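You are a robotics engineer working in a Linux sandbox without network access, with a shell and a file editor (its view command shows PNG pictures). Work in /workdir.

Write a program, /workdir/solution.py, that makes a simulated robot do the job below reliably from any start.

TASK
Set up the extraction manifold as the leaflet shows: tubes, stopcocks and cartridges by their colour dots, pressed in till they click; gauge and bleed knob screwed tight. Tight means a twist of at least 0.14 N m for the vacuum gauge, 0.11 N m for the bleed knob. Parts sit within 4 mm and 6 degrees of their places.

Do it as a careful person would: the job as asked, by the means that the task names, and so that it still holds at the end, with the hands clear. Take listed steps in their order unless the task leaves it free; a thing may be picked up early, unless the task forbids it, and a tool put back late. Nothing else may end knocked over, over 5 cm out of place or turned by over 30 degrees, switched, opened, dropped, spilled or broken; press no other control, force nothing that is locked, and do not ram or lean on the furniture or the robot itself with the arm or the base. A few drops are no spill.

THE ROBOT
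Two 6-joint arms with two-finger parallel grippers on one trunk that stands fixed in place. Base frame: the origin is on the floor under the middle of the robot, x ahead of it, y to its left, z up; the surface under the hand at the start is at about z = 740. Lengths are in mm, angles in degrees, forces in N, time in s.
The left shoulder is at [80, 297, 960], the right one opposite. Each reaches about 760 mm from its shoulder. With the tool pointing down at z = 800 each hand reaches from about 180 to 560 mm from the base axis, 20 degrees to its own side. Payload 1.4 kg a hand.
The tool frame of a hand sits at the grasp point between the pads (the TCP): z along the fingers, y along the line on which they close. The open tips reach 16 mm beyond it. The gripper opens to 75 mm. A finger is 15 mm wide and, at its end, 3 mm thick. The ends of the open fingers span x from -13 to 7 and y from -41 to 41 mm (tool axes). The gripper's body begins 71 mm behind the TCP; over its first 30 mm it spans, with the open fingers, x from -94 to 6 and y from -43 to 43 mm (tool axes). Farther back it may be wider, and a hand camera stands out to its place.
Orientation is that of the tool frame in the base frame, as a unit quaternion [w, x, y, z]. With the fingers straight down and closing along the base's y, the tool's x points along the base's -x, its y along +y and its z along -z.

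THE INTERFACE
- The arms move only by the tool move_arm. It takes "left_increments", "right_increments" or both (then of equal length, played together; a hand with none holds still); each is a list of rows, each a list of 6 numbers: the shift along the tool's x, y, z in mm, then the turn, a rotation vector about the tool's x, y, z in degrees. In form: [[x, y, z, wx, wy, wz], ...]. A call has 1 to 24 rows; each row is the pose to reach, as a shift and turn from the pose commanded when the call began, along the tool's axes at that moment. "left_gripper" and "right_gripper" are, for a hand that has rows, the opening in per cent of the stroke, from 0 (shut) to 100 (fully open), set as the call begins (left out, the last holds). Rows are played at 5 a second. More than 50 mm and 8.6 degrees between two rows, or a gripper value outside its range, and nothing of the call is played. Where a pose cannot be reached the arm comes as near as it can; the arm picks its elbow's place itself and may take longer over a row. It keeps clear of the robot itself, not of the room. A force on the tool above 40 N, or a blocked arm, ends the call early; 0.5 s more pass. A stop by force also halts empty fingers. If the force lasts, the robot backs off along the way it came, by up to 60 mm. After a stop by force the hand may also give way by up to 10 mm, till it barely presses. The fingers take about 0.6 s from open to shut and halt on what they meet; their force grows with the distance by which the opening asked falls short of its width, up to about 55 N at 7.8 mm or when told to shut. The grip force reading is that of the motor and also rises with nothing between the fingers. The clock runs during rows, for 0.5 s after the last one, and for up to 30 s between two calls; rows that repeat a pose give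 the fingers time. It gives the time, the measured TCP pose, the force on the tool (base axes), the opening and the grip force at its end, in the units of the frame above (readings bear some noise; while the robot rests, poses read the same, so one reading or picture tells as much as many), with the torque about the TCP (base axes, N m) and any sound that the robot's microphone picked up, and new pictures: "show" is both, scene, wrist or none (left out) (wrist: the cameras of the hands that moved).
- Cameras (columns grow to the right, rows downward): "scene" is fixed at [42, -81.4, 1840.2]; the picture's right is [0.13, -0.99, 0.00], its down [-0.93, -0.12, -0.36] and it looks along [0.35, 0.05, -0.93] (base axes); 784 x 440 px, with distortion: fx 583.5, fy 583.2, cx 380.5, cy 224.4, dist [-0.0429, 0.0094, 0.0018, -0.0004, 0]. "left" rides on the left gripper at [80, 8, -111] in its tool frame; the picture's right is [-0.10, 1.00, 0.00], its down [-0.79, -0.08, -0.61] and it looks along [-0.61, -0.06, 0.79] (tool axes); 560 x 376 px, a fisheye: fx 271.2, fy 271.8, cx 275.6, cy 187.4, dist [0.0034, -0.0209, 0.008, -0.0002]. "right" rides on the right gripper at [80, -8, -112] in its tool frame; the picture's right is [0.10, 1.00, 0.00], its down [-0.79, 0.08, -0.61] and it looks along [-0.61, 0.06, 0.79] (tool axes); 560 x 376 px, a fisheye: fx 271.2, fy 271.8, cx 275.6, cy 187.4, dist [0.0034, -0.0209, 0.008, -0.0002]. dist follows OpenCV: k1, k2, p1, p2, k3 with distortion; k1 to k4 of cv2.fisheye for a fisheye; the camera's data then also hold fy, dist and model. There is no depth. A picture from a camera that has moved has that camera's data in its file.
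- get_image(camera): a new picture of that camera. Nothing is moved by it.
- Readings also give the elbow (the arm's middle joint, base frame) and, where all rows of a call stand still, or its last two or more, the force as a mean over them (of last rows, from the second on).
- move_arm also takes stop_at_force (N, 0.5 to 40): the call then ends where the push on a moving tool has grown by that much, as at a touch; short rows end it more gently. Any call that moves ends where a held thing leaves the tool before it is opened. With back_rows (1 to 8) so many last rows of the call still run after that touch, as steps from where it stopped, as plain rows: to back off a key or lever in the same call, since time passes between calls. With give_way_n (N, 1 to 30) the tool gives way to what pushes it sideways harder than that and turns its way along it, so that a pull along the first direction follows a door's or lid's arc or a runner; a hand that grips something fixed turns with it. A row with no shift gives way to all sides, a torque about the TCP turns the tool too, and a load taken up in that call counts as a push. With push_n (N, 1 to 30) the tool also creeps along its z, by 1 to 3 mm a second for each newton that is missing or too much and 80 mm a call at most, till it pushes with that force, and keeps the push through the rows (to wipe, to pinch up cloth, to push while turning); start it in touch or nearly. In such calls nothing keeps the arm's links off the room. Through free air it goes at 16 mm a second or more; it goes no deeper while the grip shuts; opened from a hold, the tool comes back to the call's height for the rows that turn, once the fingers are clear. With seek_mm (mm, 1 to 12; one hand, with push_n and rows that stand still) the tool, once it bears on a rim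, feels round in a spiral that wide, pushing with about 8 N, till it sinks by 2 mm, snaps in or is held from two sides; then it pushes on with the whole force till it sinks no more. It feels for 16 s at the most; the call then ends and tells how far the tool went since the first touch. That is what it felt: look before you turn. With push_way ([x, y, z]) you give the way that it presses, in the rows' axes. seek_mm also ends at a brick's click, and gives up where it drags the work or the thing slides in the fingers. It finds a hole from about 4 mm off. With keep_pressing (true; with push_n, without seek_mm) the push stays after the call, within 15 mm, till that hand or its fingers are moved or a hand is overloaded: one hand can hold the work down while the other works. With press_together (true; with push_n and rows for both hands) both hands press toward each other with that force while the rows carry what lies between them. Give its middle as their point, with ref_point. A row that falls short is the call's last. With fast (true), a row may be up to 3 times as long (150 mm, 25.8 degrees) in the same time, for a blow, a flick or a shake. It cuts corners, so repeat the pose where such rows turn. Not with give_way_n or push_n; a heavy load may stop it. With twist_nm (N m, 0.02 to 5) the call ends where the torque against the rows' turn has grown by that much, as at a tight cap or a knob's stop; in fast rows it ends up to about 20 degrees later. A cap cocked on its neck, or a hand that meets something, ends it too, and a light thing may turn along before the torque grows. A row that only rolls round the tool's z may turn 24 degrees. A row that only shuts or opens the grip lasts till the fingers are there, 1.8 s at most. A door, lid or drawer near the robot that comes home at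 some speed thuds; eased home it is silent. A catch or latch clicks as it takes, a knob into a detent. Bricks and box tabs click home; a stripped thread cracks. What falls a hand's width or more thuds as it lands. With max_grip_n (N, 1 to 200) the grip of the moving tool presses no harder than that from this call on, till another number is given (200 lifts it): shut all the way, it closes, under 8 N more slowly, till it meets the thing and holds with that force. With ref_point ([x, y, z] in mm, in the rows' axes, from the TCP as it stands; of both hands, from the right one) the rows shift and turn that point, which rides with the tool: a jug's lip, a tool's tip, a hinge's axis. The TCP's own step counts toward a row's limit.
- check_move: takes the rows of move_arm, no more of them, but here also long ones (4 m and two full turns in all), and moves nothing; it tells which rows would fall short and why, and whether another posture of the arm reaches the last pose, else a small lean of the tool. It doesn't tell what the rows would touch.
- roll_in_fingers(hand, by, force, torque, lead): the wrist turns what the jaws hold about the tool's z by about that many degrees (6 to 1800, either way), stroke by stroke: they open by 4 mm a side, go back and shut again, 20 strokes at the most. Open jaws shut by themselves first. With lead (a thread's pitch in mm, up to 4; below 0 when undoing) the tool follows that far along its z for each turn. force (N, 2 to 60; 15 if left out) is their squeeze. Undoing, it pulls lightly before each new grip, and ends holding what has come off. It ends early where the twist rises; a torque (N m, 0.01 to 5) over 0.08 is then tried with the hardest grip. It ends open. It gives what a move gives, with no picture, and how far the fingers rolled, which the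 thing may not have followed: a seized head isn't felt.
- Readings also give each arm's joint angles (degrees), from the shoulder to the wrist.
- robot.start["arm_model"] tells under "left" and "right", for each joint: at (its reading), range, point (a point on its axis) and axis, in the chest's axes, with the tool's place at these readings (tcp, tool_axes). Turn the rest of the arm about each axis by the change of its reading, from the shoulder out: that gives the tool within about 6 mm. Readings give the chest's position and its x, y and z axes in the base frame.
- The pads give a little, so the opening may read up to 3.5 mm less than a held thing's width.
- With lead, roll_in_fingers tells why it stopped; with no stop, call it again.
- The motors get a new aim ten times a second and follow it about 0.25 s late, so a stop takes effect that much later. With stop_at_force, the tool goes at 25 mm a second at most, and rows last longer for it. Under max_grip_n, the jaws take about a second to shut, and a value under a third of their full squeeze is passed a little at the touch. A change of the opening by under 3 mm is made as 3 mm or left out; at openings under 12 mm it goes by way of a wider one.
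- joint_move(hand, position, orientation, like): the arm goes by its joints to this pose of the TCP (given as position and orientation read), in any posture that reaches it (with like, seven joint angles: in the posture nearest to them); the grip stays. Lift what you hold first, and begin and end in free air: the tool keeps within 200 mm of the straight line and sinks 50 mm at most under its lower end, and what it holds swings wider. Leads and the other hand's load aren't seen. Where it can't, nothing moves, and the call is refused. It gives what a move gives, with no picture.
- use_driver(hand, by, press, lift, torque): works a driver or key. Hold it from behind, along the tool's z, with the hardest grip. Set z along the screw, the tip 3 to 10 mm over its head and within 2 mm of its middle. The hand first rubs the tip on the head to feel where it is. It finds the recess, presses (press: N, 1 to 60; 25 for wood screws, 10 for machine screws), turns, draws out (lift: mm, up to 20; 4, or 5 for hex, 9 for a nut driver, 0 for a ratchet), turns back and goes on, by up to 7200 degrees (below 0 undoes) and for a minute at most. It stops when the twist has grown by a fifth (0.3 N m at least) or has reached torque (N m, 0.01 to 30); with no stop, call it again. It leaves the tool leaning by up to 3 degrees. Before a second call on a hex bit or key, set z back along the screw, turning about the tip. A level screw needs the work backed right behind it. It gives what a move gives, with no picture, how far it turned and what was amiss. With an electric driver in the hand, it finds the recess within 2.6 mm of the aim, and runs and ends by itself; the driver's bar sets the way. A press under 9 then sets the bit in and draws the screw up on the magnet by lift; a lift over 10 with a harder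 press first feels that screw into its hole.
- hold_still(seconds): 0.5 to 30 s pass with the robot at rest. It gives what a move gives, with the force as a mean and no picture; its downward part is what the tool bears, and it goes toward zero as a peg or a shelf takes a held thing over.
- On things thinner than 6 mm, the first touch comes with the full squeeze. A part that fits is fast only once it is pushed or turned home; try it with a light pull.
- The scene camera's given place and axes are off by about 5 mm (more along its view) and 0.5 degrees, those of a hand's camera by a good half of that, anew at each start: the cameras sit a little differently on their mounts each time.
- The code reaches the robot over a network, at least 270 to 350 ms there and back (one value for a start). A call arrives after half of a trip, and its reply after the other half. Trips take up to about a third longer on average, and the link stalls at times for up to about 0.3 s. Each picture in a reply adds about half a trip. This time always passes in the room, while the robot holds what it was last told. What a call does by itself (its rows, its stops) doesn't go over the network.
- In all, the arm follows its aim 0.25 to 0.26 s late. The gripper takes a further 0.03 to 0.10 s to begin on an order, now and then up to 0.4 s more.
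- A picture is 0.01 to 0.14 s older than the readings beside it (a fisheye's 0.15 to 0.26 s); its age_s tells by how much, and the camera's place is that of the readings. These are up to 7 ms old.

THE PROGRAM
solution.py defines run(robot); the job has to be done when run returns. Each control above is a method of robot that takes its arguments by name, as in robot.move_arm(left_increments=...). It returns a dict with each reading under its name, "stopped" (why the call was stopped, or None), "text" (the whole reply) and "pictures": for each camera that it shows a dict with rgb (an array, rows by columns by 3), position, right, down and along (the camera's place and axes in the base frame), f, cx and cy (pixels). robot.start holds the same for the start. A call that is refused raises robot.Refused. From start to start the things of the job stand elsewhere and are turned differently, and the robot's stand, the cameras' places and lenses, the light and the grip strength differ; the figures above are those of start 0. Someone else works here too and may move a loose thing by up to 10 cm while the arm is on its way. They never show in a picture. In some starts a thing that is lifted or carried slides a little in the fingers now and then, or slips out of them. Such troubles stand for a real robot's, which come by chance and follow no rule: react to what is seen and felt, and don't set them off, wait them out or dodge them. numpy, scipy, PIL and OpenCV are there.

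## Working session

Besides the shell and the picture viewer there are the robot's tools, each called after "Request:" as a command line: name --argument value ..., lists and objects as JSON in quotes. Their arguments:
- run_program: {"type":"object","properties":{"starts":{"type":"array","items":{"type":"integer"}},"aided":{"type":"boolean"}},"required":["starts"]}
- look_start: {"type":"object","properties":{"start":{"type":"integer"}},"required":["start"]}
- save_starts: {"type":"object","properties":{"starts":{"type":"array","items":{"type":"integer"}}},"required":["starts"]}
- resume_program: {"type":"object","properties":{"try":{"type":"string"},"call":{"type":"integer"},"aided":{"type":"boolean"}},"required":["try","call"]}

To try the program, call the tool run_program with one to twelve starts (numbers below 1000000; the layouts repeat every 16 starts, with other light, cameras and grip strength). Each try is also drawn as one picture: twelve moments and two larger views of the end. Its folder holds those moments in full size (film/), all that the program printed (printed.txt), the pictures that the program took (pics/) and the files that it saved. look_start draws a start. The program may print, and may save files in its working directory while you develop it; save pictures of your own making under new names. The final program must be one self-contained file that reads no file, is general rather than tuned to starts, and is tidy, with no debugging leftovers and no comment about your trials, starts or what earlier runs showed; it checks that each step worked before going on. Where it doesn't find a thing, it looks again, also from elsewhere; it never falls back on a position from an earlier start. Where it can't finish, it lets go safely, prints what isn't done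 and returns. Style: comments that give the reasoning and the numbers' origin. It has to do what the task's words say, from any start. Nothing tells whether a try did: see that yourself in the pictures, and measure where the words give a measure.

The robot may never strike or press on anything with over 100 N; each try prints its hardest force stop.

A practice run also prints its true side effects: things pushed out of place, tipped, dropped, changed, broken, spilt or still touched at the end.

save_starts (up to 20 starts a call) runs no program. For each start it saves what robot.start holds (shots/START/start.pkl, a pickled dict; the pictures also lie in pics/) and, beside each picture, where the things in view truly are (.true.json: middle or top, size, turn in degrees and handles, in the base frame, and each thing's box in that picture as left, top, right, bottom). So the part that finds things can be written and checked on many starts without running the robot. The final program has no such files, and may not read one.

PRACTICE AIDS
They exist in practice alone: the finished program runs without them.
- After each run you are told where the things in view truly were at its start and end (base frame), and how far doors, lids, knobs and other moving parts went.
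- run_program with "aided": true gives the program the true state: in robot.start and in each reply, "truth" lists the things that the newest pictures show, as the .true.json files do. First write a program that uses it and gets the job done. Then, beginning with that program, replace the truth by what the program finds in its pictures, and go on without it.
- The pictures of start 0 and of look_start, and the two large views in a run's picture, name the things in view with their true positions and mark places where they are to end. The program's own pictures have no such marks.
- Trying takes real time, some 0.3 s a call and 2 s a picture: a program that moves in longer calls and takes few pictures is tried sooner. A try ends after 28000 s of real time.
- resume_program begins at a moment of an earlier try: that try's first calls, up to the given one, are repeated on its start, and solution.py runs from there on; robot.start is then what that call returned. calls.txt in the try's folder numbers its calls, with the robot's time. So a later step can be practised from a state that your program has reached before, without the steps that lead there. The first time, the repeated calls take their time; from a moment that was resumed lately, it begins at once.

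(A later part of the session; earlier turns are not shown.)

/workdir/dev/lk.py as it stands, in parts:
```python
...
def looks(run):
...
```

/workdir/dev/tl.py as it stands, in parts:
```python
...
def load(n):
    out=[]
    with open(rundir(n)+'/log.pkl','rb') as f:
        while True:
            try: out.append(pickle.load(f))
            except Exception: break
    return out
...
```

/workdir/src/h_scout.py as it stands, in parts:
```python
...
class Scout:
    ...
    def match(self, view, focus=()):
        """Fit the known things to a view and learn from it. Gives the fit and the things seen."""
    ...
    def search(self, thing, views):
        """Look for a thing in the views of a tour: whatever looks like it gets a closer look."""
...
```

```bash
cd /workdir; sed -n '1,215p' src/f_plan.py
```

```text
# ---------------------------------------------------------------- planning grips

# Round parts: the width between the pads, the width to open for, and places to hold them: the
# height in the part, how far beyond the TCP it lies (the tips end at 16), and a cost.
ROUND_GRIPS = {'tube': (16, 16, ((90, 7, 0), (93, 9, 1), (70, 5, 2), (88, 11, 3), (50, 11, 4), (75, 13, 6))),
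               'cartridge': (15.6, 21, ((45, 6, 0), (36, 8, 1), (70, 4, 4), (45, 11, 3), (58, 11, 4), (25, 11, 4),
                                        (45, 13, 6), (68, 13, 7))),
               'stopcock': (12, 12, ((29, 7, 0), (31, 11, 3), (32, 13, 6), (35, 13, 8), (31, 14.5, 8), (31, 16, 11))),
               'plug': (11.4, 11.4, ((20, 9, 0), (21, 12, 3), (17, 14, 6), (17, 16, 9))),
               'gauge': (42, 42, ((30, 4, 0), (30, 9, 1), (37, 4, 2), (34, 11, 3))),
               'knob': (26, 26, ((22, 8, 0), (25, 9, 1), (22, 11, 2), (18, 11, 3)))}
# The fingers open by twice the hand's usual miss on each side, at the least.
SLACK = 3.0
# Costs rank plans by their risk: an easy carry has about 7, and a stop on the way adds this much.
STOPOVER = 12.0


@functools.cache
def grips(kind):
    """All grips on a kind of thing, each with the tool's pose in the thing's frame.

    Grips that end in the same hold share their key: those that differ by a spin of a round thing,
    and those that are tilted against the lid's bar, which squares itself to the pads.
    """
    if kind == 'rack':
        rows = [(azimuth, lean, 0, 0, 97, 4, width, width + 8, 8 * (width > 6) + abs(lean - 15) / 30)
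                for azimuth, width in ((90, 6), (270, 6), (0, 30), (180, 30)) for lean in range(-60, 76, 5)]
    elif kind == 'lid':
        rows = [(azimuth, lean, tilt, x, 32 + tip_drop(lean, 9) + 0.28 * abs(tilt), 9, 24, 34 - abs(tilt) / 2.5,
                 (x / 12) ** 2 + abs(lean) / 15 + abs(tilt))
                for azimuth in (0, 180) for lean in range(-20, 56, 5) for x in (0, -12, 12, -24, 24) for tilt in (0, -7, 7, -14, 14)]
    else:
        width, span, places = ROUND_GRIPS[kind]
        # A stopcock has ten flats, and may turn in the fingers unless two of them meet the pads.
        rows = [(azimuth, lean, tilt, 0, height, beyond, width, span + abs(tilt) / 3,
                 cost + min(abs(lean - 20) / 15, 4) + abs(tilt) / 4)
                for lean in range(-180, 180, 5) for height, beyond, cost in places
                for tilt in (range(-30, 31, 10) if kind in VALVE_HOLES and abs(lean) < 75
                             else (0, -13, 13) if kind in ('tube', 'cartridge') and beyond > 12 else [0])
                for azimuth in range(0, 360, 36 if kind == 'stopcock' else 10)]
    azimuth, lean, tilt, x, height, beyond, width, span, cost = np.array(rows, float).T
    axes = turn(2, azimuth) @ turn(0, tilt) @ turn(1, 180 - lean)
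    frames = pose(np.column_stack([x, 0 * x, height]), axes) @ pose(np.outer(-beyond, EZ))
    # Its lever is in the way of many grips on a stopcock.
    if kind == 'stopcock':
        own, hand = Solids(Thing(kind).solids(pose())), hand_balls(HANDS[0], round(span[0] + 2 * SLACK))[0]
        cost[[(own.distance(apply(T, hand[:, :3]), 6) - hand[:, 3]).min() < 0.8 for T in frames]] = np.inf
    key = np.arange(len(rows)) // (36 if kind in SPINNING else 5 if kind == 'lid' else 1)
    return SimpleNamespace(frame=frames, lean=lean, tilt=tilt, height=height, firm=beyond <= 12, width=width, span=span, cost=cost, key=key)


def tip_drop(lean, beyond):
    """How far the tips' lowest corner is under a point on the tool's axis."""
    return 7.5 * abs(np.sin(np.radians(lean))) + (16 - beyond) * np.cos(np.radians(lean))


def clearance(hand, joints, gap, solids, load=None, within=25.0):
    """How far the arm, and the balls of its load in the tool's frame, are from the solids."""
    frames = links(hand, joints)
    parts = [(frames[6], part) for part in (*hand_balls(hand, round(gap)), load) if part is not None]
    for T, part in parts + [(frames[k], part) for k, part in ARM_BALLS.items()]:
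        gaps = solids.distance(apply(T, part[:, :3]), max(within, 0) + part[:, 3].max() + 1)
        within = min(within, (gaps - part[:, 3]).min())
    return within


def rough_clearance(hand, poses, gaps, solids):
    """The same for many tool poses at once, from the hand's corners alone."""
    corners = [(7.5, 2.7, 16), (-7, 2.7, 16), (7.5, 13, -24), (-39, 13, -24), (-23, 6.5, -4), (-58, 26, -47), (7.5, 26, -47)]
    fixed = [(x, y, z, 3) for x in (-94, -44, 6) for y in (-43, 0, 43) for z in (-62, -92) if x == -94 or y and z == -62]
    fixed = np.array(fixed + [(-OFFSET, 0, -180, 38), (84, -8 * SIDE[hand], -117, 26)])
    fingers = corners + np.outer(gaps / 2, EY)[:, None]
    points = np.concatenate([fingers, fingers * (1, -1, 1), np.tile(fixed[:, :3], (len(poses), 1, 1))], 1)
    points = points @ poses[:, :3, :3].transpose(0, 2, 1) + poses[:, None, :3, 3]
    radii = np.r_[np.zeros(2 * len(corners)), fixed[:, 3]]
    return np.min([(solids.distance(points[:, some].reshape(-1, 3), 8 + radii[some].max()).reshape(len(poses), -1)
                    - radii[some]).min(1) for some in (radii < 5, radii > 5)], 0).clip(max=8)


def strain(joints):
    """A cost for postures near the joints' ends; the last 8 degrees may be needed to make up for the arm's error."""
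    twisted, left = np.abs(joints[..., 5]) + np.abs(joints[..., 4] - 90), leeway(joints)
    return (4 * np.maximum(0, 1 - left / 20) ** 2 + np.maximum(0, 8 - left)).sum(-1) + twisted / 60


def tightness(room):
    return 20 / (np.maximum(room, -1.9) + 2)


class Site:
    """A pose in which a thing is taken or put, and the grips that a hand can use there.

    The pose is given in the frame of the seat, if there is one; the thing sits `depth` deep in it.
    With `slide` it is let go so much higher, and goes the rest of the way down its hole by itself.
    """

    def __init__(self, world, thing, seat, local, depth=0.0, slide=0):
        self.thing, self.seat, self.slide = thing, seat, slide
        self.local, self.depth = raised(local, slide), depth - slide
        self.at, self.lift = self.place(), max(depth + 15, 30)
        self.others, self.own = world.obstacles([thing]), Solids(thing.solids(self.at))
        self.table, self.bad_luck, self.guesses, self.checked = grips(thing.kind), world.bad_luck, {}, {}
        self.usable = self.table.firm | (seat is not world.lid)
        # A valve part is turned by so much before it is let go of, so the hand needs room for that.
        self.twist = 20 * (seat is world.tank and thing.kind in VALVE_HOLES)
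        if thing is world.lid and self.at[2, 2] > 0.997:
            self.usable = self.table.tilt == 0

    def place(self):
        return self.local if self.seat is None else self.seat.pose @ self.local

    def hover(self, frame):
        """The height over a grip from which the tips are well above the thing."""
        return max(self.lift, self.own.high[:, 2].max() + 14 - apply(self.at @ frame, (0, 0, 16))[2])

    def awkward(self, poses):
        return 8 * np.abs(poses[..., 2, 1]) + self.bad_luck(poses)

    def guess(self, hand):
        """A hopeful cost of each grip, from the joints and the hand's corners."""
        if hand not in self.guesses:
            _, slope, rise = (self.at[2, :3] @ self.table.frame[:, :3, :3]).T
            some = np.flatnonzero((rise < -0.25) & (np.abs(slope) < 0.52) & self.usable)
            poses = self.at @ self.table.frame[some]
            low, high = posture(hand, poses), posture(hand, raised(poses, self.lift))
            able = np.minimum(leeway(low), leeway(high)).min(1) > 3
            some, costs = some[able], np.full(len(slope), np.inf)
            if len(some):
                room = rough_clearance(hand, poses[able], self.table.span[some] + 2 * SLACK, self.others)
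                costs[some] = (np.where(room > 0.8, tightness(room), np.inf) + strain(low[able]) + strain(high[able]) / 2
                               + self.awkward(poses[able]) + self.table.cost[some] / 2)
            costs = costs.reshape(self.table.key[-1] + 1, -1)
            self.guesses[hand] = np.maximum(costs, np.roll(costs, self.twist // 10, 1))
        return self.guesses[hand]

    def cost(self, hand, frame, gap, least=0.8):
        """The cost of the open hand's way straight down to a grip; endless if it has less room than asked."""
        heights = [height for height in (0, 8, 18, 30, 50, 75, 100) if height < self.hover(frame) - 4]
        way = posture(hand, pose(np.outer(heights + [self.hover(frame)], EZ)) @ self.at @ frame)
        room = 8.0 if leeway(way).min() > 1.5 + least else -np.inf
        for joints in way:
            if room < least or clearance(hand, joints, gap, self.own, within=2) < least:
                return np.inf
            room = clearance(hand, joints, gap, self.others, within=room)
        cost = tightness(room) + strain(way[0]) + strain(way[-1]) / 2 + self.awkward(self.at @ frame)
        if self.seat is None:
            eye = apply(links(hand, way[-1])[6], camera_place(hand))
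            cost += 3 * screened((self.own.low.min(0) + self.own.high.max(0))[None] / 2, eye, self.others, -2, 25)[0]
        elif self.seat.kind == 'lid':
            # A hand that leans far has the lid beyond its picture's border, and its wrist is too soft to press with 30 N.
            T = self.at @ frame
            shown = (apply(inverse(T) @ self.seat.pose, self.seat.edges[::8, POINT])[:, 0] < camera_place(hand)[0] - 20).mean()
            softness = max(np.divide(apart(T, straining(hand, T, -30 * EZ, inverse(frame)[:3, 3])), OVERREACH))
            cost += 10 * max(0, 0.25 - shown) + 12 * max(0, softness - 1)
        return cost if room >= least else np.inf

    def best(self, hand, key):
        """The cost and number of the best grip with this key."""
        if (hand, key) not in self.checked:
            guesses, best = self.guess(hand)[key], (np.inf, 0)
            for k in np.argsort(guesses)[:8]:
                if guesses[k] < best[0] - 0.5:
                    number = key * len(guesses) + k
                    cost = self.cost(hand, self.table.frame[number], self.table.span[number] + 2 * SLACK)
                    best = min(best, (cost + self.table.cost[number] / 2, number))
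            self.checked[hand, key] = best
        return self.checked[hand, key]

    def opening(self, hand, frame, span):
        """As wide as the fingers can open here without coming much nearer to anything."""
        narrow = self.cost(hand, frame, span + 2 * SLACK, -1.5)
        wider = [span + 2 * slack for slack in (8, 6, 4.5)]
        return next((gap for gap in wider if self.cost(hand, frame, gap, -1.5) < narrow + 0.7), span + 2 * SLACK)

    def spin_for(self, hand, hold, span):
        """The cost and the spin of the best way to put the thing here as it now lies in the hand."""
        spins = spun(2, np.arange(0, 360 if self.thing.kind in SPINNING else 1, 5.0))
        poses = self.at @ spins @ inverse(hold)
        joints, gap, best = posture(hand, poses), span + 2 * SLACK, (np.inf, 0)
        guesses = (tightness(rough_clearance(hand, poses, np.full(len(poses), gap), self.others)) + 1.5 * strain(joints)
                   + self.awkward(poses) + np.where(leeway(joints).min(1) > 0, 0, np.inf))
        guesses = np.maximum(guesses, np.roll(guesses, self.twist // 5))
        for k in np.argsort(guesses):
            if guesses[k] < best[0] - 0.3:
                best = min(best, (max(self.cost(hand, spins[j] @ inverse(hold), gap, -1.5) for j in {k, k - self.twist // 5}), k))
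        return best[0], spins[best[1]]


def transfer(start, end):
    """The best way to carry a thing from one site to another in one grip: cost, hand, grip's number."""
    guesses = np.array([start.guess(hand).min(1) + end.guess(hand).min(1) for hand in HANDS])
    best = np.inf, HANDS[0], 0
    for count, cell in enumerate(np.argsort(guesses, axis=None)[:120]):
        # The longer the search has gone on, the more a grip must promise to be worth a check.
        if guesses.flat[cell] >= best[0] - count / 8:
            break
        hand, key = HANDS[cell // guesses.shape[1]], cell % guesses.shape[1]
        cost, number = start.best(hand, key)
        if cost < best[0]:
            best = min(best, (cost + end.best(hand, key)[0], hand, number))
    return best


def rough_grip(site):
    """Any pinch at all of a small thing that no proper grip reaches: hand, tool's pose in the thing, opening."""
    solids, ranked = site.thing.solids(site.at), []
    azimuth, lean, tilt, aside, beyond = np.array(list(itertools.product(
        range(0, 360, 10), range(-45, 76, 8), range(-40, 41, 10), (0, -4, 4), (5, 9, 13))), float).T
    axes, middle = turn(2, azimuth) @ turn(0, tilt) @ turn(1, 180 - lean), solids[0][0][:3, 3]
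    reach = axes[:, :, 1] @ (skin(solids)[:, :3] - middle).T
    gaps = np.minimum(np.ptp(reach, axis=1) + 2 * SLACK, STROKE)
    poses = pose(middle) @ pose(axes=axes) @ pose(np.column_stack([aside, (reach.min(1) + reach.max(1)) / 2, -beyond]))
    # Closing pads turn a thing square to themselves, unless they meet it nearly end on.
```

```bash
cd /workdir; sed -n '96,145p' src/d_arm.py; cat src/c_vision.py | sed -n '1,175p'
```

```text
def finger_outline():
    """The open fingers' outline as their own camera sees it: slanted back, outer side, tip."""
    edges = []
    for side in (1, -1):
        for start, end, inward, step in (((-8.9, 37.35, 12), (-41.4, 37.35, -36), EY, 3),
                                         ((8.4, 38.7, 12), (8.5, 43.5, -15), -EY, 2.5),
                                         ((8.5, 43.5, -15), (8.7, 55.7, -45), -EY, 2.5),
                                         ((5.6, 38.1, 16), (5.6, 39.4, 16), -EX - EZ, 1)):
            mirror = np.array([1, side, 1])
            edges.append(line(mirror * start, mirror * end, mirror * inward, -LIGHT, step, least=-1))
    return np.vstack(edges)


def box_points(x, y, z, step):
    axes = [np.linspace(low, high, int((high - low) / step) + 2) for low, high in (x, y, z)]
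    points = np.stack(np.meshgrid(*axes), -1).reshape(-1, 3)
    return points[((points == points.min(0)) | (points == points.max(0))).any(1)]


def balls(start, end, radius):
    count = int(np.linalg.norm(np.subtract(end, start)) / radius * 1.5) + 1
    return np.column_stack([np.linspace(start, end, count), np.full(count, radius)])


FINGER = finger_points()
BODY = box_points((-94, 6), (-43, 43), (-92, -62), 11)
# The forearm and the wrist's motors, in the frames of their links.
ARM_BALLS = {2: np.vstack([balls((0, 0, 0), (60, 0, 60), 50), balls((60, 0, 60), (245, 0, 60), 45)]),
             3: np.vstack([balls((10, 0, 0), (74, 0, 0), 42), balls((68, 0, 40), (68, 0, 72), 42)])}


def skin(solids):
    """Points on the surface of these solids, as balls without a radius."""
    parts = []
    for T, half, rounded in solids:
        points = box_points(*zip(-half, half), 12 if half.max() > 60 else 7)
        if rounded:
            points[:, :2] *= rounded / np.maximum(np.hypot(*points[:, :2].T), rounded)[:, None]
        parts.append(apply(T, points))
    return np.pad(np.vstack(parts), ((0, 0), (0, 1)))


@functools.cache
def hand_balls(hand, gap):
    """The hand as small and large balls; the small ones grow away from the tips, whose place is known best."""
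    points = np.vstack([FINGER + (0, gap / 2, 0), FINGER * (1, -1, 1) - (0, gap / 2, 0), BODY])
    camera = camera_place(hand)
    return (np.column_stack([points, np.clip((6 - points[:, 2]) * 0.04, 0, 4)]),
            np.vstack([balls((-OFFSET, 0, -110), (-OFFSET, 0, -180), 38), balls((-10, 0, -117), camera, 11),
# ---------------------------------------------------------------- pictures

# The middle and half width of each hue, and its least saturation; the bench is a dull blue.
HUES = {'red': (0, 12, 0.3), 'orange': (22, 11, 0.45), 'yellow': (47, 13, 0.33), 'green': (137, 24, 0.25),
        'teal': (182, 17, 0.2), 'blue': (228, 11, 0.45), 'purple': (269, 20, 0.25), 'brass': (48, 16, 0.25)}


class Picture:
    """A hand's picture with its fisheye lens; `place` is the camera's pose as the robot gives it."""

    def __init__(self, data):
        self.rgb = np.asarray(data['rgb'])
        self.size = np.array(self.rgb.shape[1::-1])
        self.focal = np.array([data['f'], data['fy']])
        self.centre = np.array([data['cx'], data['cy']])
        self.dist = list(data['dist'])
        axes = np.column_stack([data['right'], data['down'], data['along']])
        self.place = pose(data['position'], Rotation.from_matrix(axes).as_matrix())
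        image = self.rgb.astype(np.float32)
        self.sharp = cv2.GaussianBlur(image, (0, 0), 0.7)
        soft = cv2.GaussianBlur(image, (0, 0), 1.5)
        self.slopes = np.dstack(np.gradient(soft, axis=(1, 0))).reshape(-1, 6)
        self.hsv = cv2.cvtColor(self.sharp / 255, cv2.COLOR_RGB2HSV).reshape(-1, 3)
        self.hidden = np.zeros(self.rgb.shape[:2], np.uint8)

    def bend(self, flat):
        """The lens law of cv2.fisheye, on angles from the axis."""
        k, r2 = self.dist, (flat ** 2).sum(-1, keepdims=True)
        return flat * (1 + r2 * (k[0] + r2 * (k[1] + r2 * (k[2] + r2 * k[3]))))

    def project(self, points):
        """Pixels of points given in the camera's frame."""
        side, depth = points[..., :2], points[..., 2:]
        off = np.linalg.norm(side, axis=-1, keepdims=True) + 1e-9
        return self.bend(side / off * np.minimum(np.arctan2(off, depth), 1.4)) * self.focal + self.centre

    def rays(self, pixels):
        bent = (np.asarray(pixels, float) - self.centre) / self.focal
        flat = bent.copy()
        for _ in range(8):
            flat += bent - self.bend(flat)
        off = np.linalg.norm(flat, axis=-1, keepdims=True) + 1e-9
        return np.concatenate([flat / off * np.sin(off), np.cos(off)], -1)

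    def cells(self, pixels):
        whole = np.clip(np.rint(pixels).astype(np.int32), 0, self.size - 1)
        return whole[..., 1] * self.size[0] + whole[..., 0]

    def shows(self, points, between=False):
        """Which of these points lie in the picture, in the lens's field and not behind the hand."""
        pixels = self.project(points)
        return (((pixels > 4) & (pixels < self.size - 5)).all(-1) & (unit(points)[..., 2] > 0.5)
                & (self.hidden.ravel()[self.cells(pixels)] <= between))

    def hide(self, points, front=False):
        """Rule out what a convex body covers; only a front part hides what is between the pads."""
        pixels = np.rint(self.project(points[unit(points)[:, 2] > 0.2])).astype(np.int32)
        if len(pixels) > 2:
            hull = cv2.convexHull(pixels)
            cv2.fillConvexPoly(self.hidden, hull, 1 + front)
            cv2.polylines(self.hidden, [hull], True, 1 + front, 1 if front else 7)

    def is_colour(self, pixels, colour):
        """Whether these pixels have the colour; 'pale' is anything well brighter than most of them."""
        hue, depth, value = self.hsv[self.cells(pixels)].T
        if colour == 'pale':
            return value > 1.3 * np.percentile(value, 35)
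        if colour == 'dull':
            return (depth < 0.45) | (value < 0.2)
        middle, width, least = HUES[colour]
        return (np.abs((hue - middle + 180) % 360 - 180) < width) & (depth > least) & (value > (0.08 if colour == 'brass' else 0.2))

    def normals(self, view, edges):
        """Pixels of the edges, and the direction across each that points to its inner side."""
        pixels = self.project(apply(view, edges[:, POINT]))
        along = unit(self.project(apply(view, edges[:, POINT] + edges[:, ALONG] / 2)) - pixels)
        inward = self.project(apply(view, edges[:, POINT] + edges[:, INWARD] / 2)) - pixels
        across = along[:, ::-1] * [-1, 1]
        return pixels, across * np.where((across * inward).sum(1) < 0, -1, 1)[:, None]

    def agreement(self, pixels, across, edges):
        """-1 to 1: whether the picture changes at these pixels as each edge says it should."""
        weights = (across[:, :, None] * edges[:, None, TINT]).reshape(-1, 6).astype(np.float32)
        return saturated(np.einsum('...k,...k', self.slopes[self.cells(pixels)], weights), edges, 4)

    def find_edges(self, pixels, across, edges, reach):
        """The step nearest to each pixel, across its edge, and whether there is one at all."""
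        steps = np.arange(-reach - 1, reach + 1.1, 0.5)
        profile = 0
        for side in (-1, 0, 1):
            at = (pixels + side * across[:, ::-1] * [-1, 1])[:, None] + across[:, None] * steps[:, None]
            profile = profile + cv2.remap(self.sharp, at.astype(np.float32), None, cv2.INTER_CUBIC,
                                          borderMode=cv2.BORDER_REPLICATE) / 3
        profile = (profile * edges[:, None, TINT]).sum(2)
        slope = profile[:, 2:] - profile[:, :-2]
        slope = np.where(edges[:, EITHER, None], np.abs(slope), slope)
        before, here, after = slope[:, :-2], slope[:, 1:-1], slope[:, 2:]
        peaks = np.where((here >= before) & (here > after) & (here > 3), here, 0)
        best = np.arange(len(pixels)), (peaks * np.exp(-0.5 * (steps[2:-2] / reach) ** 2)).argmax(1)
        bow = np.minimum(before[best] - 2 * here[best] + after[best], -1e-6)
        offset = steps[2:-2][best[1]] + np.clip((before[best] - after[best]) / bow, -1, 1) / 4
        return pixels + across * offset[:, None], peaks[best] > 0


def saturated(change, edges, knee):
    """A change of colour as a vote, so that one strong stray edge counts no more than a right one."""
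    vote = change / (np.abs(change) + knee)
    return np.where(edges[:, EITHER], np.abs(vote) - 0.2, vote)


def facing(edges, eye):
    """Which edges can be seen from a point given in their own frame."""
    sight = unit(eye - edges[:, POINT])
    return (((sight * edges[:, SHOWN]).sum(-1) > edges[:, LEAST])
            & ((sight * edges[:, TURNED]).sum(-1) <= 0))


def screened(points, eye, screens, depth=0.8, first=3.0):
    """Whether the line of sight to each point runs through a solid, by more than the depth."""
    steps = np.r_[first, np.arange(6, 40, 4), np.arange(40, 130, 7), np.arange(130, 420, 25)]
    steps = np.minimum(steps, np.linalg.norm(eye - points, axis=1)[:, None])
    probes = points[:, None] + unit(eye - points)[:, None] * steps[..., None]
    return screens.distance(probes.reshape(-1, 3), 3).reshape(len(points), -1).min(1) < -depth


class Fit:
    """Least-squares fit of the camera's pose and of things' poses to the edges in one picture.

    The unknowns are rows (shift and turn), each with a prior spread: one for the frame that
    carries the camera, and one for each thing. Things in the camera's own hand move with it.
    """

    def __init__(self, picture, carrier, mount, spread):
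        self.picture, self.mount = picture, mount
        self.priors, self.spreads = [carrier], [np.array(spread, float)]
        self.rows = np.zeros((1, 6))
        self.items = []
        self.covariance = np.eye(6)

    def pose(self, k):
        return self.priors[k] @ from_row(self.change(k))

    def camera(self):
        return self.pose(0) @ self.mount

    def change(self, k):
        return self.rows[k] * self.spreads[k]

    def view(self, k):
        return inverse(self.mount if self.items[k - 1]['held'] else self.camera()) @ self.pose(k)

    def linearise(self, k, points):
        """Pixels of a thing's points, and how they move with each unknown (in its spreads)."""
        view = self.view(k)
        seen = apply(view, points)
        pixels = self.picture.project(seen)
        lens = np.stack([self.picture.project(seen + 0.01 * e) - pixels for e in np.eye(3)], -1) * 100

        def moves(frame, local):
            shift = lens @ frame[:3, :3]
            return np.concatenate([shift, np.radians(np.cross(local[:, None], shift))], -1)

        slopes = np.zeros((len(points), 2, len(self.rows), 6))
        slopes[:, :, k] = moves(view, points) * self.spreads[k]
        if not self.items[k - 1]['held']:
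            slopes[:, :, 0] = -moves(inverse(self.mount), apply(self.mount, seen)) * self.spreads[0]
        return pixels, slopes.reshape(len(points), 2, -1)

    def visible(self, k):
        item, view = self.items[k - 1], self.view(k)
        edges = item['edges']
        edges = edges[facing(edges, inverse(view)[:3, 3])]
        between = np.abs(apply(self.pose(k), edges[:, POINT])[:, 1]) < item['gap'] / 2 + 1.5
        edges = edges[self.picture.shows(apply(view, edges[:, POINT]), between & item['held'])]
        if item['screens'] is not None and len(edges):
```

```bash
cd /workdir/dev; cat > t142.py <<'E'
# cartridge grips: lean/height vs gap
import glob,re,sys,collections,numpy as np
D=collections.defaultdict(list)
for f in sorted(glob.glob('/workdir/runs/0[23]*/trace.txt')):
    on=None
    for l in open(f):
        m=re.search(r'>> seize \w+ cartridge@(\w+).* (lean\S+ tilt\S+ h\d+)',l)
        if m: on=m.group(2)
        elif on and "'max_grip_n': 200" in l:
            D[on].append(float(re.search(r'gap ([\d.]+)',l).group(1))); on=None
        elif '>> seize' in l: on=None
for k in sorted(D,key=lambda k:(k.split()[2],int(k.split()[0][4:]))):
    v=np.array(D[k]); print(k,len(v),v.min(),np.median(v),v.max())
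E
python t142.py; df -h /workdir | tail -1; ls ../runs | grep -c start
```

```text
lean75 tilt0 h25 3 14.5 14.6 14.6
lean-110 tilt0 h45 1 13.9 13.9 13.9
lean-90 tilt0 h45 8 13.6 14.45 14.8
lean-55 tilt0 h45 26 13.4 14.6 14.8
lean10 tilt0 h45 1 16.0 16.0 16.0
lean15 tilt0 h45 17 16.4 17.4 17.7
lean20 tilt0 h45 11 16.0 17.2 17.8
lean25 tilt0 h45 11 16.2 17.4 17.7
lean30 tilt0 h45 16 16.2 17.4 18.1
lean35 tilt0 h45 79 16.3 17.7 18.3
lean40 tilt0 h45 51 16.5 17.7 18.3
lean45 tilt0 h45 69 16.9 18.2 18.5
lean50 tilt0 h45 60 0.0 18.0 18.8
lean55 tilt0 h45 53 17.1 18.2 18.7
lean60 tilt0 h45 40 13.5 17.6 18.9
lean70 tilt0 h45 2 0.0 0.0 0.0
lean75 tilt0 h45 4 13.8 14.0 14.3
lean85 tilt0 h45 1 13.6 13.6 13.6
lean90 tilt0 h45 1 13.6 13.6 13.6
lean95 tilt0 h45 2 14.0 14.0 14.0
lean50 tilt0 h58 5 19.4 19.5 19.6
lean55 tilt0 h58 1 18.0 18.0 18.0
lean65 tilt0 h58 11 0.0 19.2 19.5
lean135 tilt0 h58 1 14.8 14.8 14.8
lean70 tilt0 h65 1 18.4 18.4 18.4
lean-65 tilt0 h68 4 19.2 19.5 19.8
lean-60 tilt0 h68 1 19.5 19.5 19.5
lean70 tilt0 h68 10 18.3 19.5 19.8
lean75 tilt13 h68 1 19.4 19.4 19.4
lean105 tilt0 h68 1 11.2 11.2 11.2
lean110 tilt13 h68 4 19.5 19.75 20.2
lean115 tilt13 h68 1 19.7 19.7 19.7
lean135 tilt0 h68 4 19.2 19.8 19.9
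lean25 tilt0 h70 2 0.0 0.0 0.0
lean60 tilt0 h70 1 19.6 19.6 19.6
lean70 tilt0 h70 7 19.0 19.4 19.5
/dev/vda        252G   18G   65G  22% /
165
```

```bash
cd /workdir/dev; cat > t143.py <<'E'
# all presses on the lid: foot path and force
import glob,re,sys,pickle,numpy as np
from scipy.spatial.transform import Rotation
def arr(s): return np.array([float(x) for x in s.split()])
out=[]
for run in sys.argv[1:]:
  for d in sorted(glob.glob(f'/workdir/runs/{run}*')):
    R={}; LK={}
    with open(d+'/log.pkl','rb') as f:
        while True:
            try: n,name,kw,o=pickle.load(f)
            except EOFError: break
            if name=='move_arm' and 'refused' not in o:
                h='left' if 'left_increments' in kw else 'right'
                T=np.eye(4); T[:3,:3]=Rotation.from_quat(np.roll(o[h+'_orientation'],-1)).as_matrix(); T[:3,3]=o[h+'_position']
                rows=kw[h+'_increments']
                R[n]=dict(T=T,F=np.array(o[h+'_wrist_force']),bear=len(rows)==2 and rows[0]==rows[1],snap='snap' in o['text'].partition('heard')[2],gap=o[h+'_finger_gap'])
    with open(d+'/looks.pkl','rb') as f:
        while True:
            try: r=pickle.load(f); LK[r['n']]=r['hold']
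            except EOFError: break
    on=None
    for l in open(d+'/trace.txt'):
        m=re.match(r'\[(\d+)',l)
        if not m: continue
        n=int(m.group(1)); m=re.search(r'>> put (.*?)@(\w+)',l)
        if m: on=m.group(1) if m.group(2)=='lid' else None; tries=0; done=0
        elif not on: continue
        elif '] look' in l: hold=LK[n]
        elif '] offset' in l and n in R: off=(n,arr(re.search(r'offset \[(.*)\]',l).group(1)))
        elif '>> release' in l or 'TROUBLE' in l: on=None
        elif n in R and R[n]['bear'] and n>done:
            k=n
            while k in R and R[k]['bear']: k+=1
            done=k; c=off[1]-(R[off[0]]['T']@hold)[:3,3]; ks=range(n-1,k)
            out.append(dict(run=d.split('/')[-1],n=n,name=on,tries=tries,foot=np.array([(R[i]['T']@hold)[:3,3]+c for i in ks]),F=np.array([R[i]['F'] for i in ks]),snap=[R[i]['snap'] for i in ks],gap=[R[i]['gap'] for i in ks],hold=hold))
            tries+=1
pickle.dump(out,open('presses.pkl','wb')); print(len(out))
E
OMP_NUM_THREADS=1 python t143.py 026 027 034 036 039
cat > t144.py <<'E'
import pickle,numpy as np
np.set_printoptions(precision=1,suppress=True,linewidth=200)
P=[p for p in pickle.load(open('presses.pkl','rb')) if not(p['run']=='039_start151' and p['n']>845)]
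for kind in ('cartridge','stopcock','plug'):
    Q=[p for p in P if kind in p['name']]; ok=[p for p in Q if any(p['snap'])]; bad=[p for p in Q if not any(p['snap'])]
    print(kind,len(ok),len(bad))
    for s in range(0,4):
        some=[p for p in ok if not any(p['snap'][:s+1])]
        h=np.array([p['foot'][s,2]+0.3*p['F'][s,2] for p in some]); dr=np.array([np.hypot(*(p['foot'][s]-p['foot'][0])[:2]) for p in some]); F=np.array([p['F'][s,2] for p in some])
        print('  step',s,len(some),'h',np.percentile(h,[0,1,10,50,90,99,100]),'drift',np.percentile(dr,[50,90,99,100]),'F',np.percentile(F,[0,1,10,50]))
    if kind=='cartridge':
        for p in bad: print('  BAD',p['run'],p['n'],p['tries'],'h',(p['foot'][:,2]+0.3*p['F'][:,2])[:5],'dr',np.hypot(*(p['foot']-p['foot'][0])[1:5,:2].T),'F',p['F'][:5,2],'maxF',p['F'][:,2].max(),'low',p['foot'][:,2].min().round())
E
python t144.py
```

```text
793
cartridge 267 32
  step 0 267 h [5.3 5.9 6.7 7.6 8.4 9.  9.7] drift [0. 0. 0. 0.] F [-1.  -0.7  1.4  3.7]
  step 1 267 h [2.2 3.9 5.  6.5 7.4 8.1 8.5] drift [1.1 2.1 3.2 4. ] F [0.8 1.2 2.6 5.2]
  step 2 267 h [-1.7  1.3  3.3  5.6  7.   8.   8.3] drift [2.2 3.8 4.8 6.2] F [3.8 4.2 6.2 8.5]
  step 3 267 h [-2.2 -0.8  1.4  4.1  6.4  7.6  8.3] drift [3.6 4.6 7.4 7.8] F [ 7.5  8.1  9.2 11.2]
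  BAD 026_start61 716 0 h [10.1  9.8  9.3 10.2 10.2] dr [1.  2.1 2.1 4.5] F [ 8.   7.1  8.2 13.2 15.1] maxF 28.7 low -4.0
  BAD 036_start107 758 0 h [8.8 7.2 7.1 6.5 5.5] dr [1.7 2.3 3.6 4. ] F [ 2.7  3.5 10.3 14.1 13.9] maxF 25.4 low -11.0
  BAD 036_start136 600 0 h [8.3 5.9 3.3 2.8 1. ] dr [1.3 2.7 4.6 5.9] F [ 1.   3.3  8.2 13.9 14.2] maxF 21.1 low -11.0
  BAD 036_start136 618 1 h [8.9 5.8 3.4 3.  0.8] dr [1.2 3.6 4.5 6.9] F [ 2.1  1.9 11.5 13.  14. ] maxF 22.1 low -14.0
  BAD 036_start136 638 2 h [  4.9  -3.6  -6.   -7.9 -10.8] dr [ 5.6  8.5  9.1 11.6] F [-0.1  3.6  9.8 10.2 16. ] maxF 18.3 low -18.0
  BAD 036_start136 652 3 h [ 5.1 -3.8 -6.1 -6.7 -8.4] dr [5.8 8.2 8.5 9. ] F [ 0.   2.   9.7 13.4 14.6] maxF 18.0 low -18.0
  BAD 036_start136 667 4 h [  5.1  -5.3  -8.1 -10.4 -12. ] dr [ 6.2  8.7 11.  13.4] F [ 0.1  3.9  7.5 11.6 15.3] maxF 15.3 low -41.0
  BAD 036_start136 680 5 h [  6.6 -27.1] dr [23.1] F [-1.1 -0.4] maxF -0.4 low -27.0
  BAD 036_start136 687 6 h [  0.8 -30.8] dr [22.5] F [-1.8  0.1] maxF 0.1 low -31.0
  BAD 036_start136 696 7 h [ -0.1 -23.2] dr [15.3] F [0.4 0.6] maxF 0.6 low -23.0
  BAD 036_start136 703 8 h [  1.2 -19.9] dr [13.7] F [0.5 0.6] maxF 0.6 low -20.0
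  BAD 036_start136 710 9 h [  4.3 -21.5] dr [17.2] F [ 0.2 -0.4] maxF 0.2 low -21.0
  BAD 036_start136 746 0 h [  3.3 -19.6] dr [20.8] F [ 0.2 -1.2] maxF 0.2 low -19.0
  BAD 036_start136 753 1 h [  3.6 -20.4] dr [23.7] F [0.4 0.4] maxF 0.4 low -21.0
  BAD 036_start136 760 2 h [  4.3 -15.5] dr [18.1] F [1.4 0.4] maxF 1.4 low -16.0
  BAD 036_start136 767 3 h [  4.8 -20.2] dr [22.2] F [-0.1  0.5] maxF 0.5 low -20.0
  BAD 036_start136 774 4 h [  3.9 -19.1] dr [19.6] F [1.1 0.3] maxF 1.1 low -19.0
  BAD 036_start136 781 5 h [  3.5 -18. ] dr [18.7] F [ 0.4 -0.8] maxF 0.4 low -18.0
  BAD 036_start136 788 6 h [  3.8 -17.8] dr [19.4] F [0.6 0.2] maxF 0.6 low -18.0
  BAD 036_start136 797 7 h [  5.5 -18.5] dr [21.3] F [0.1 0.2] maxF 0.2 low -19.0
  BAD 036_start136 805 8 h [  5.1 -17.4] dr [18.] F [0.8 0.2] maxF 0.8 low -17.0
  BAD 036_start136 812 9 h [  4.6 -19.5] dr [21.3] F [ 0.1 -1.1] maxF 0.1 low -19.0
  BAD 039_start137 724 0 h [9.2 8.2 8.4 6.  6.3] dr [0.6 1.9 3.5 4.5] F [ 5.6  6.7 11.5  7.4 15.4] maxF 27.6 low -12.0
  BAD 039_start138 594 0 h [6.5 6.4 7.3 6.5 5.8] dr [1.3 1.5 1.3 3.3] F [ 0.2  7.1 11.4 12.5 13.7] maxF 28.1 low -12.0
  BAD 039_start138 617 1 h [7.3 6.3 5.4 4.3 3.9] dr [1.9 2.5 4.  3.6] F [ 1.8  5.6  6.7 12.8 15.2] maxF 20.7 low -42.0
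  BAD 039_start142 635 0 h [7.5 7.2 5.3 5.4 4.9] dr [1.5 2.3 3.7 4.1] F [ 2.4  8.6  5.6 15.2 15.6] maxF 27.1 low -16.0
  BAD 039_start142 656 1 h [10.1  8.6  7.8  6.8  5.9] dr [1.7 1.8 3.3 3.8] F [ 5.8  3.5 10.1 13.2 13.2] maxF 30.1 low -14.0
  BAD 039_start142 677 2 h [  2.7  -1.9  -1.3  -3.8 -27.8] dr [ 1.5  2.7  3.3 21.1] F [ 0.1  1.2 10.2  9.2  3.3] maxF 10.2 low -29.0
  BAD 039_start142 690 3 h [  4.3 -13.8] dr [17.7] F [0.6 0.3] maxF 0.6 low -14.0
  BAD 039_start147 709 0 h [7.7 7.8 7.3 5.4 4.1] dr [0.9 2.3 3.  4. ] F [ 0.9  7.3  9.3 12.7 15.1] maxF 23.5 low -15.0
  BAD 039_start147 729 1 h [8.6 7.7 6.7 4.7 2.8] dr [0.7 1.  2.7 3.9] F [ 3.6  3.8  9.3 12.8 13.2] maxF 21.8 low -13.0
  BAD 039_start151 840 0 h [  3.5   1.7  -4.1 -12. ] dr [ 6.3  7.3 19.7] F [0.2 1.6 0.6 2.3] maxF 2.3 low -13.0
stopcock 281 24
  step 0 281 h [0.5 1.  2.  4.1 7.9 9.  9.5] drift [0. 0. 0. 0.] F [-1.6 -1.  -0.4  0.6]
  step 1 281 h [-2.8 -1.6 -0.4  1.   2.7  7.6  8.6] drift [2.  4.2 6.  6.2] F [-1.8 -1.  -0.2  2.2]
  step 2 277 h [-3.5 -2.9 -0.7  1.   2.4  3.7  8.7] drift [3.1 5.6 7.5 8.1] F [0.6 2.2 4.9 8. ]
  step 3 240 h [-5.5 -4.1 -1.4  0.9  2.5  3.6  3.9] drift [3.8 6.6 8.5 8.8] F [ 6.6  7.3  8.8 11.4]
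plug 57 3
  step 0 57 h [1.8 1.9 2.7 3.8 8.1 9.3 9.7] drift [0. 0. 0. 0.] F [-0.9 -0.7 -0.2  0.5]
  step 1 57 h [-1.2 -1.  -0.3  0.7  2.5  7.9  8.9] drift [1.8 3.8 4.8 5. ] F [-1.4 -1.2 -0.3  1. ]
  step 2 55 h [-0.6 -0.6  0.   1.1  2.2  2.5  2.6] drift [2.2 5.4 6.  6.1] F [-1.3  0.7  4.6  8.1]
  step 3 47 h [-0.3 -0.3  0.   1.3  2.5  3.   3.1] drift [2.6 6.6 7.3 7.4] F [ 7.9  8.   9.1 11.4]
```

```bash
cd /workdir; sed -n '175,260p' src/c_vision.py; sed -n '108,175p' src/b_things.py; cat dev/dry.py | head -40
```

```text
        if item['screens'] is not None and len(edges):
            # The screens were placed round the thing's expected pose, so the test is made there.
            at = self.priors[0] @ self.priors[k] if item['held'] else self.priors[k]
            edges = edges[~screened(apply(at, edges[:, POINT]), apply(at, inverse(view)[:3, 3]), item['screens'])]
        return edges

    def solve(self, tolerance):
        for _ in range(3):
            normal, right = np.eye(self.rows.size), -self.rows.ravel()
            for k, item in enumerate(self.items, 1):
                points, found, across = item['matches']
                if len(points):
                    pixels, slopes = self.linearise(k, points)
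                    slopes = np.einsum('ni,nij->nj', across, slopes)
                    item['misses'] = ((found - pixels) * across).sum(1)
                    # Neighbouring samples of an edge share their errors, hence a whole pixel each.
                    weights = 1 / (1 + (item['misses'] / tolerance) ** 2) / max(1.0, tolerance) ** 2
                    # Glare makes a whole thing look about 0.4 px larger or smaller; that is solved for too.
                    swell, total = weights @ slopes, weights.sum() + 1 / 0.4 ** 2
                    normal = normal + slopes.T @ (slopes * weights[:, None]) - np.outer(swell, swell) / total
                    right = right + slopes.T @ (weights * item['misses']) - swell * (weights @ item['misses']) / total
            self.covariance = np.linalg.inv(normal)
            self.rows = self.rows + (self.covariance @ right).reshape(-1, 6)

    def search(self, k):
        """Try the ways in which the thing may lie off in the picture, on a grid about 3 px fine."""
        edges = self.visible(k)
        edges = edges[::len(edges) // 110 + 1]
        pixels, slopes = self.linearise(k, edges[:, POINT])
        across = self.picture.normals(self.view(k), edges)[1]
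        root = np.linalg.cholesky(self.covariance)
        _, sizes, ways = np.linalg.svd(slopes.reshape(2 * len(edges), -1) @ root, full_matrices=False)
        sizes = sizes[:5] / np.sqrt(len(edges))
        step = 2.5
        while np.prod(2 * (2.7 * sizes // step) + 1) > 25000:
            step *= 1.1
        grid = np.stack(np.meshgrid(*[np.arange(-(2.7 * s // step), 2.7 * s // step + 1) * step / (s + 1e-9)
                                      for s in sizes]), -1).reshape(-1, len(sizes))
        grid = grid[(grid ** 2).sum(1) < 11]
        changes = grid @ ways[:len(sizes)] @ root.T
        tried = pixels + (changes @ slopes.reshape(2 * len(edges), -1).T).reshape(len(grid), -1, 2)
        scores = self.picture.agreement(tried, across, edges).mean(1) - 0.006 * (grid ** 2).sum(1)
        self.rows = self.rows + changes[scores.argmax()].reshape(-1, 6)

    def add(self, edges, prior, spread, held=False, screens=None, least=0.5, gap=0.0):
        """Match one more thing. Gives its number, or None if too few of its edges are found."""
        before = self.rows, self.covariance
        item = dict(edges=edges, held=held, gap=gap, screens=screens, share=0.0, count=0, shown=0)
        self.items.append(item)
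        self.priors.append(prior)
        self.spreads.append(np.array(spread, float) + 1e-3)
        self.rows = np.vstack([self.rows, np.zeros(6)])
        self.covariance = np.eye(self.rows.size)
        self.covariance[:-6, :-6] = before[1]
        k = len(self.items)
        if len(self.visible(k)) >= 10:
            self.search(k)
            for reach in (5, 3.5, 2.5, 2):
                shown = self.visible(k)
                if len(shown) < 10:
                    item['share'] = 0.0
                    break
                pixels, across = self.picture.normals(self.view(k), shown)
                found, there = self.picture.find_edges(pixels, across, shown, reach)
                item['matches'], item['misses'] = (shown[there, POINT], found[there], across[there]), np.zeros(0)
                self.solve(reach / 4)
                item['count'] = int((np.abs(item['misses']) < 1).sum())
                item['share'], item['shown'] = item['count'] / len(shown), len(shown)
        self.last = item
        if item['share'] >= least and item['count'] >= 8:
            return k
        for kept in (self.items, self.priors, self.spreads):
            kept.pop()
        self.rows, self.covariance = before
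        return None


def contrast(picture, camera, edges, axes, origins, count):
    """-1 to 1 for each origin: how well the picture bears out so many edges of a thing placed there."""
    view, shown = inverse(camera), edges[facing(edges, (camera[:3, 3] - np.median(origins, 0)) @ axes)]
    some = shown[np.linspace(0, len(shown) - 1, min(count, len(shown))).astype(int)]
    steps = some[:, POINT] + np.array([2.5, -2.5])[:, None, None] * some[:, INWARD]
    seen = apply(view, origins)[:, None, None] + steps @ (view[:3, :3] @ axes).T
    colours = picture.sharp.reshape(-1, 3)[picture.cells(picture.project(seen.astype(np.float32)))]
    return saturated(((colours[:, 0] - colours[:, 1]) * some[:, TINT]).sum(-1), some, 15).sum(1) / max(len(some), 10)

             near_rim(12.7, 28.4, EZ), near_rim(12.7, 13.4, -EZ)]
    return edges, [rod(13, 14, 28), rod(3.6, 0, 14)], []


SHAPES = dict(tank=tank_shape, rack=rack_shape, lid=lid_shape, tray=tray_shape, stand=stand_shape,
              leaflet=leaflet_shape, tube=tube_shape, cartridge=cartridge_shape, stopcock=stopcock_shape,
              plug=plug_shape, gauge=gauge_shape, knob=knob_shape)
# Stubby parts have much the same outline in several poses, so their colours have to tell how they lie:
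# each surface with its colour (None for the part's own), the merit of showing it, and the cost of not.
COATS = {'gauge': [(coat(5.5, 0, 16), 'brass', 20, 8), (coat(21, 18, 40, 11), 'dull', 0, 100)],
         'knob': [(coat(3.6, 0, 12), 'brass', 15, 4), (coat(13, 14, 28, 7), 'orange', 0, 20)],
         'stopcock': [(coat(5.9, 26, 35), None, 0, 20), (line((0, -13, 11), (0, -13, 25), EY, NONE, 2, least=-1), None, 5, 8)]}


def on_side(radius, middle, slant=0.0):
    return spun(1, 90 - slant, (0, 0, radius)) @ pose((0, 0, -middle))


# The ways in which a thing can rest on the bench; those not named only stand.
RESTS = {'gauge': [pose(), on_side(21, 29), spun(1, 180, (0, 0, 40)), on_side(22.8, 29, 40)],
         'knob': [pose(), on_side(13, 21), spun(1, 180, (0, 0, 28)), on_side(14.7, 21, 33)],
         'cartridge': [on_side(9.1, 41, 2.5)], 'tube': [on_side(8, 50)],
         'stopcock': [on_side(height, 21) @ spun(2, roll) for height, roll in ((6, 6), (6, 174), (7.4, -90))], 'plug': [on_side(5.7, 17)]}
# One that fell or was pushed may also have landed on its end, or lean on something.
ON_END = {'cartridge': [pose(), spun(1, 180, (0, 0, 74))], 'tube': [pose()], 'stopcock': [pose()], 'plug': [pose()]}
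PROPPED = {'gauge': [on_side(23, 29, slant) for slant in (-22, 22)], 'knob': [on_side(14, 21, -22)],
           'cartridge': [on_side(height, 41, slant) for height, slant in ((18, -20), (18, 20), (30, 43), (38, 65))],
           'tube': [on_side(height, 50, slant) for height, slant in ((22, -18), (22, 18), (38, 40), (47, 58), (50, 73))],
           'stopcock': [on_side(11, 21, slant) @ spun(2, roll) for slant in (-20, 20) for roll in (6, 174)],
           'plug': [on_side(9, 17, slant) for slant in (-20, 20)]}


class Thing:
    """A part of the kit and what is known of it."""

    def __init__(self, kind, colour=None):
        self.kind = kind
        self.pose = None
        self.seat, self.depth = None, 0.0
        self.holder, self.missed = None, 0
        self.astray = self.vouched = self.done = False
        self.paint(colour)

    def paint(self, colour):
        self.colour = colour
        self.name = f'{colour} {self.kind}' if colour else self.kind
        edges, self.opaque, self.clear = SHAPES[self.kind](*[colour] * (self.kind in TRAY_ROWS))
        self.edges = np.vstack(edges)

    def solids(self, at=None, clear=True):
        at = self.pose if at is None else at
        return [(at @ T, half, rounded) for T, half, rounded in self.opaque + self.clear * clear]

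    def is_round(self):
        """Whether it stands so that turning it on the bench changes nothing."""
        return self.kind in SPINNING and abs(self.pose[2, 2]) > 0.9

    def rests(self, at, anywhere=False):
        """Whether this is a pose in which it lies on the bench, or on any level top."""
        ways = RESTS.get(self.kind, [pose()]) + ON_END.get(self.kind, [])
        return any(np.abs(at - raised(rest, BENCH))[2, :4 - anywhere].max() < 1e-3 for rest in ways)

    def marks(self):
        """Points of the thing by whose colour it can be picked out of a picture."""
        if self.kind in ('rack', 'lid'):
            y, z = (-24.2, RACK_TOP) if self.kind == 'rack' else (-29.2, 30)
            return [((PORTS[colour], y, z), colour) for colour in COLOURS]
        if self.kind in BANDS:
# offline dry run of the planner with a fake robot
from t10 import full
from lib import *
import sys,time,copy,traceback
np.set_printoptions(precision=0,suppress=True)
def world_of(s):
    o=full(s); w=World()
    for a,b in zip(w.things,o.things):
        a.paint(b.colour); a.pose=b.pose.copy()
        if b.seat is not None: a.seat=w.tray; a.depth=770-a.pose[2,3]
    if s==15: w.stand.pose=pose((0,-60,0))@w.stand.pose
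    w.stocked=True; w.mark_borders(); return w
class FA(Arm):
    def __init__(s,hand,belief):
        s.hand,s.belief=hand,belief; s.load=s.hold=s.grasp=None; s.refuge=0; s.heard=''; s.gap=75; s.joints=PARKED.astype(float); s.read=s.aim=links(hand,s.joints)[6]; s.torque=np.zeros(3); s.n=0; s.rows=0; s.lag=0.
        s.mount=pose((80,0,-111))
    def play(s,rows,opening=None,**o):
        s.aim=s.aim@from_row(np.array(rows[-1],float)); s.sense(s.aim); s.n+=1; s.rows+=len(rows)
        if leeway(s.joints).min()<-1: OUT.append(f'LIMIT{leeway(s.joints).min():.0f}')
        if opening is not None: s.gap=opening or WIDTH[0]
        s.heard+='snap'; return True
    def view(s): return None
    def press(s,f): s.heard+='snap'
WIDTH=[0]; OUT=[]
class Dry(Job):
    def __init__(s,n):
        s.world=world_of(n); s.belief=Belief(s.world); s.arms={h:FA(h,s.belief) for h in HANDS}; s.reasons={}
    def survey(s): pass
    def match(s,*a): return None,s.world.things
    def confirm(s,*a): pass
    def start_thread(s,arm,site): Job.start_thread(s,arm,site); arm.line(raised(arm.place(),-9)); return True
    def click_home(s,arm,site): arm.line(raised(arm.place(),-3)); arm.load.done=True; return True
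    def seize(s,arm,site,n):
        t=site.table; WIDTH[0]=t.width[n]; s.c=site.best(arm.hand,t.key[n])[0]
        OUT.append(f"{site.thing.kind[:3]}:{arm.hand[0]}{t.lean[n]:.0f}"+(f"t{t.tilt[n]:.0f}" if t.tilt[n] else '')+(f"h{t.height[n]:.0f}" if site.thing.kind in('cartridge','gauge','knob') else ''))
        Job.seize(s,arm,site,n)
    def put(s,arm,site):
        c=site.spin_for(arm.hand,arm.hold,arm.span)[0]+s.c
        OUT[-1]+=(f"({c:.0f})" if c>14 else '')+('' if site.seat in(s.world.tank,s.world.lid) or (site.seat is s.world.rack and abs(site.local[0,3]-PORTS[site.thing.colour])<1) else '>'+(site.seat.kind if site.seat else f'bench{site.at[:2,3]}^{site.at[2,2]:.0f}'))
        OUT[-1]+=f's{site.slide}' if site.slide else ''
```

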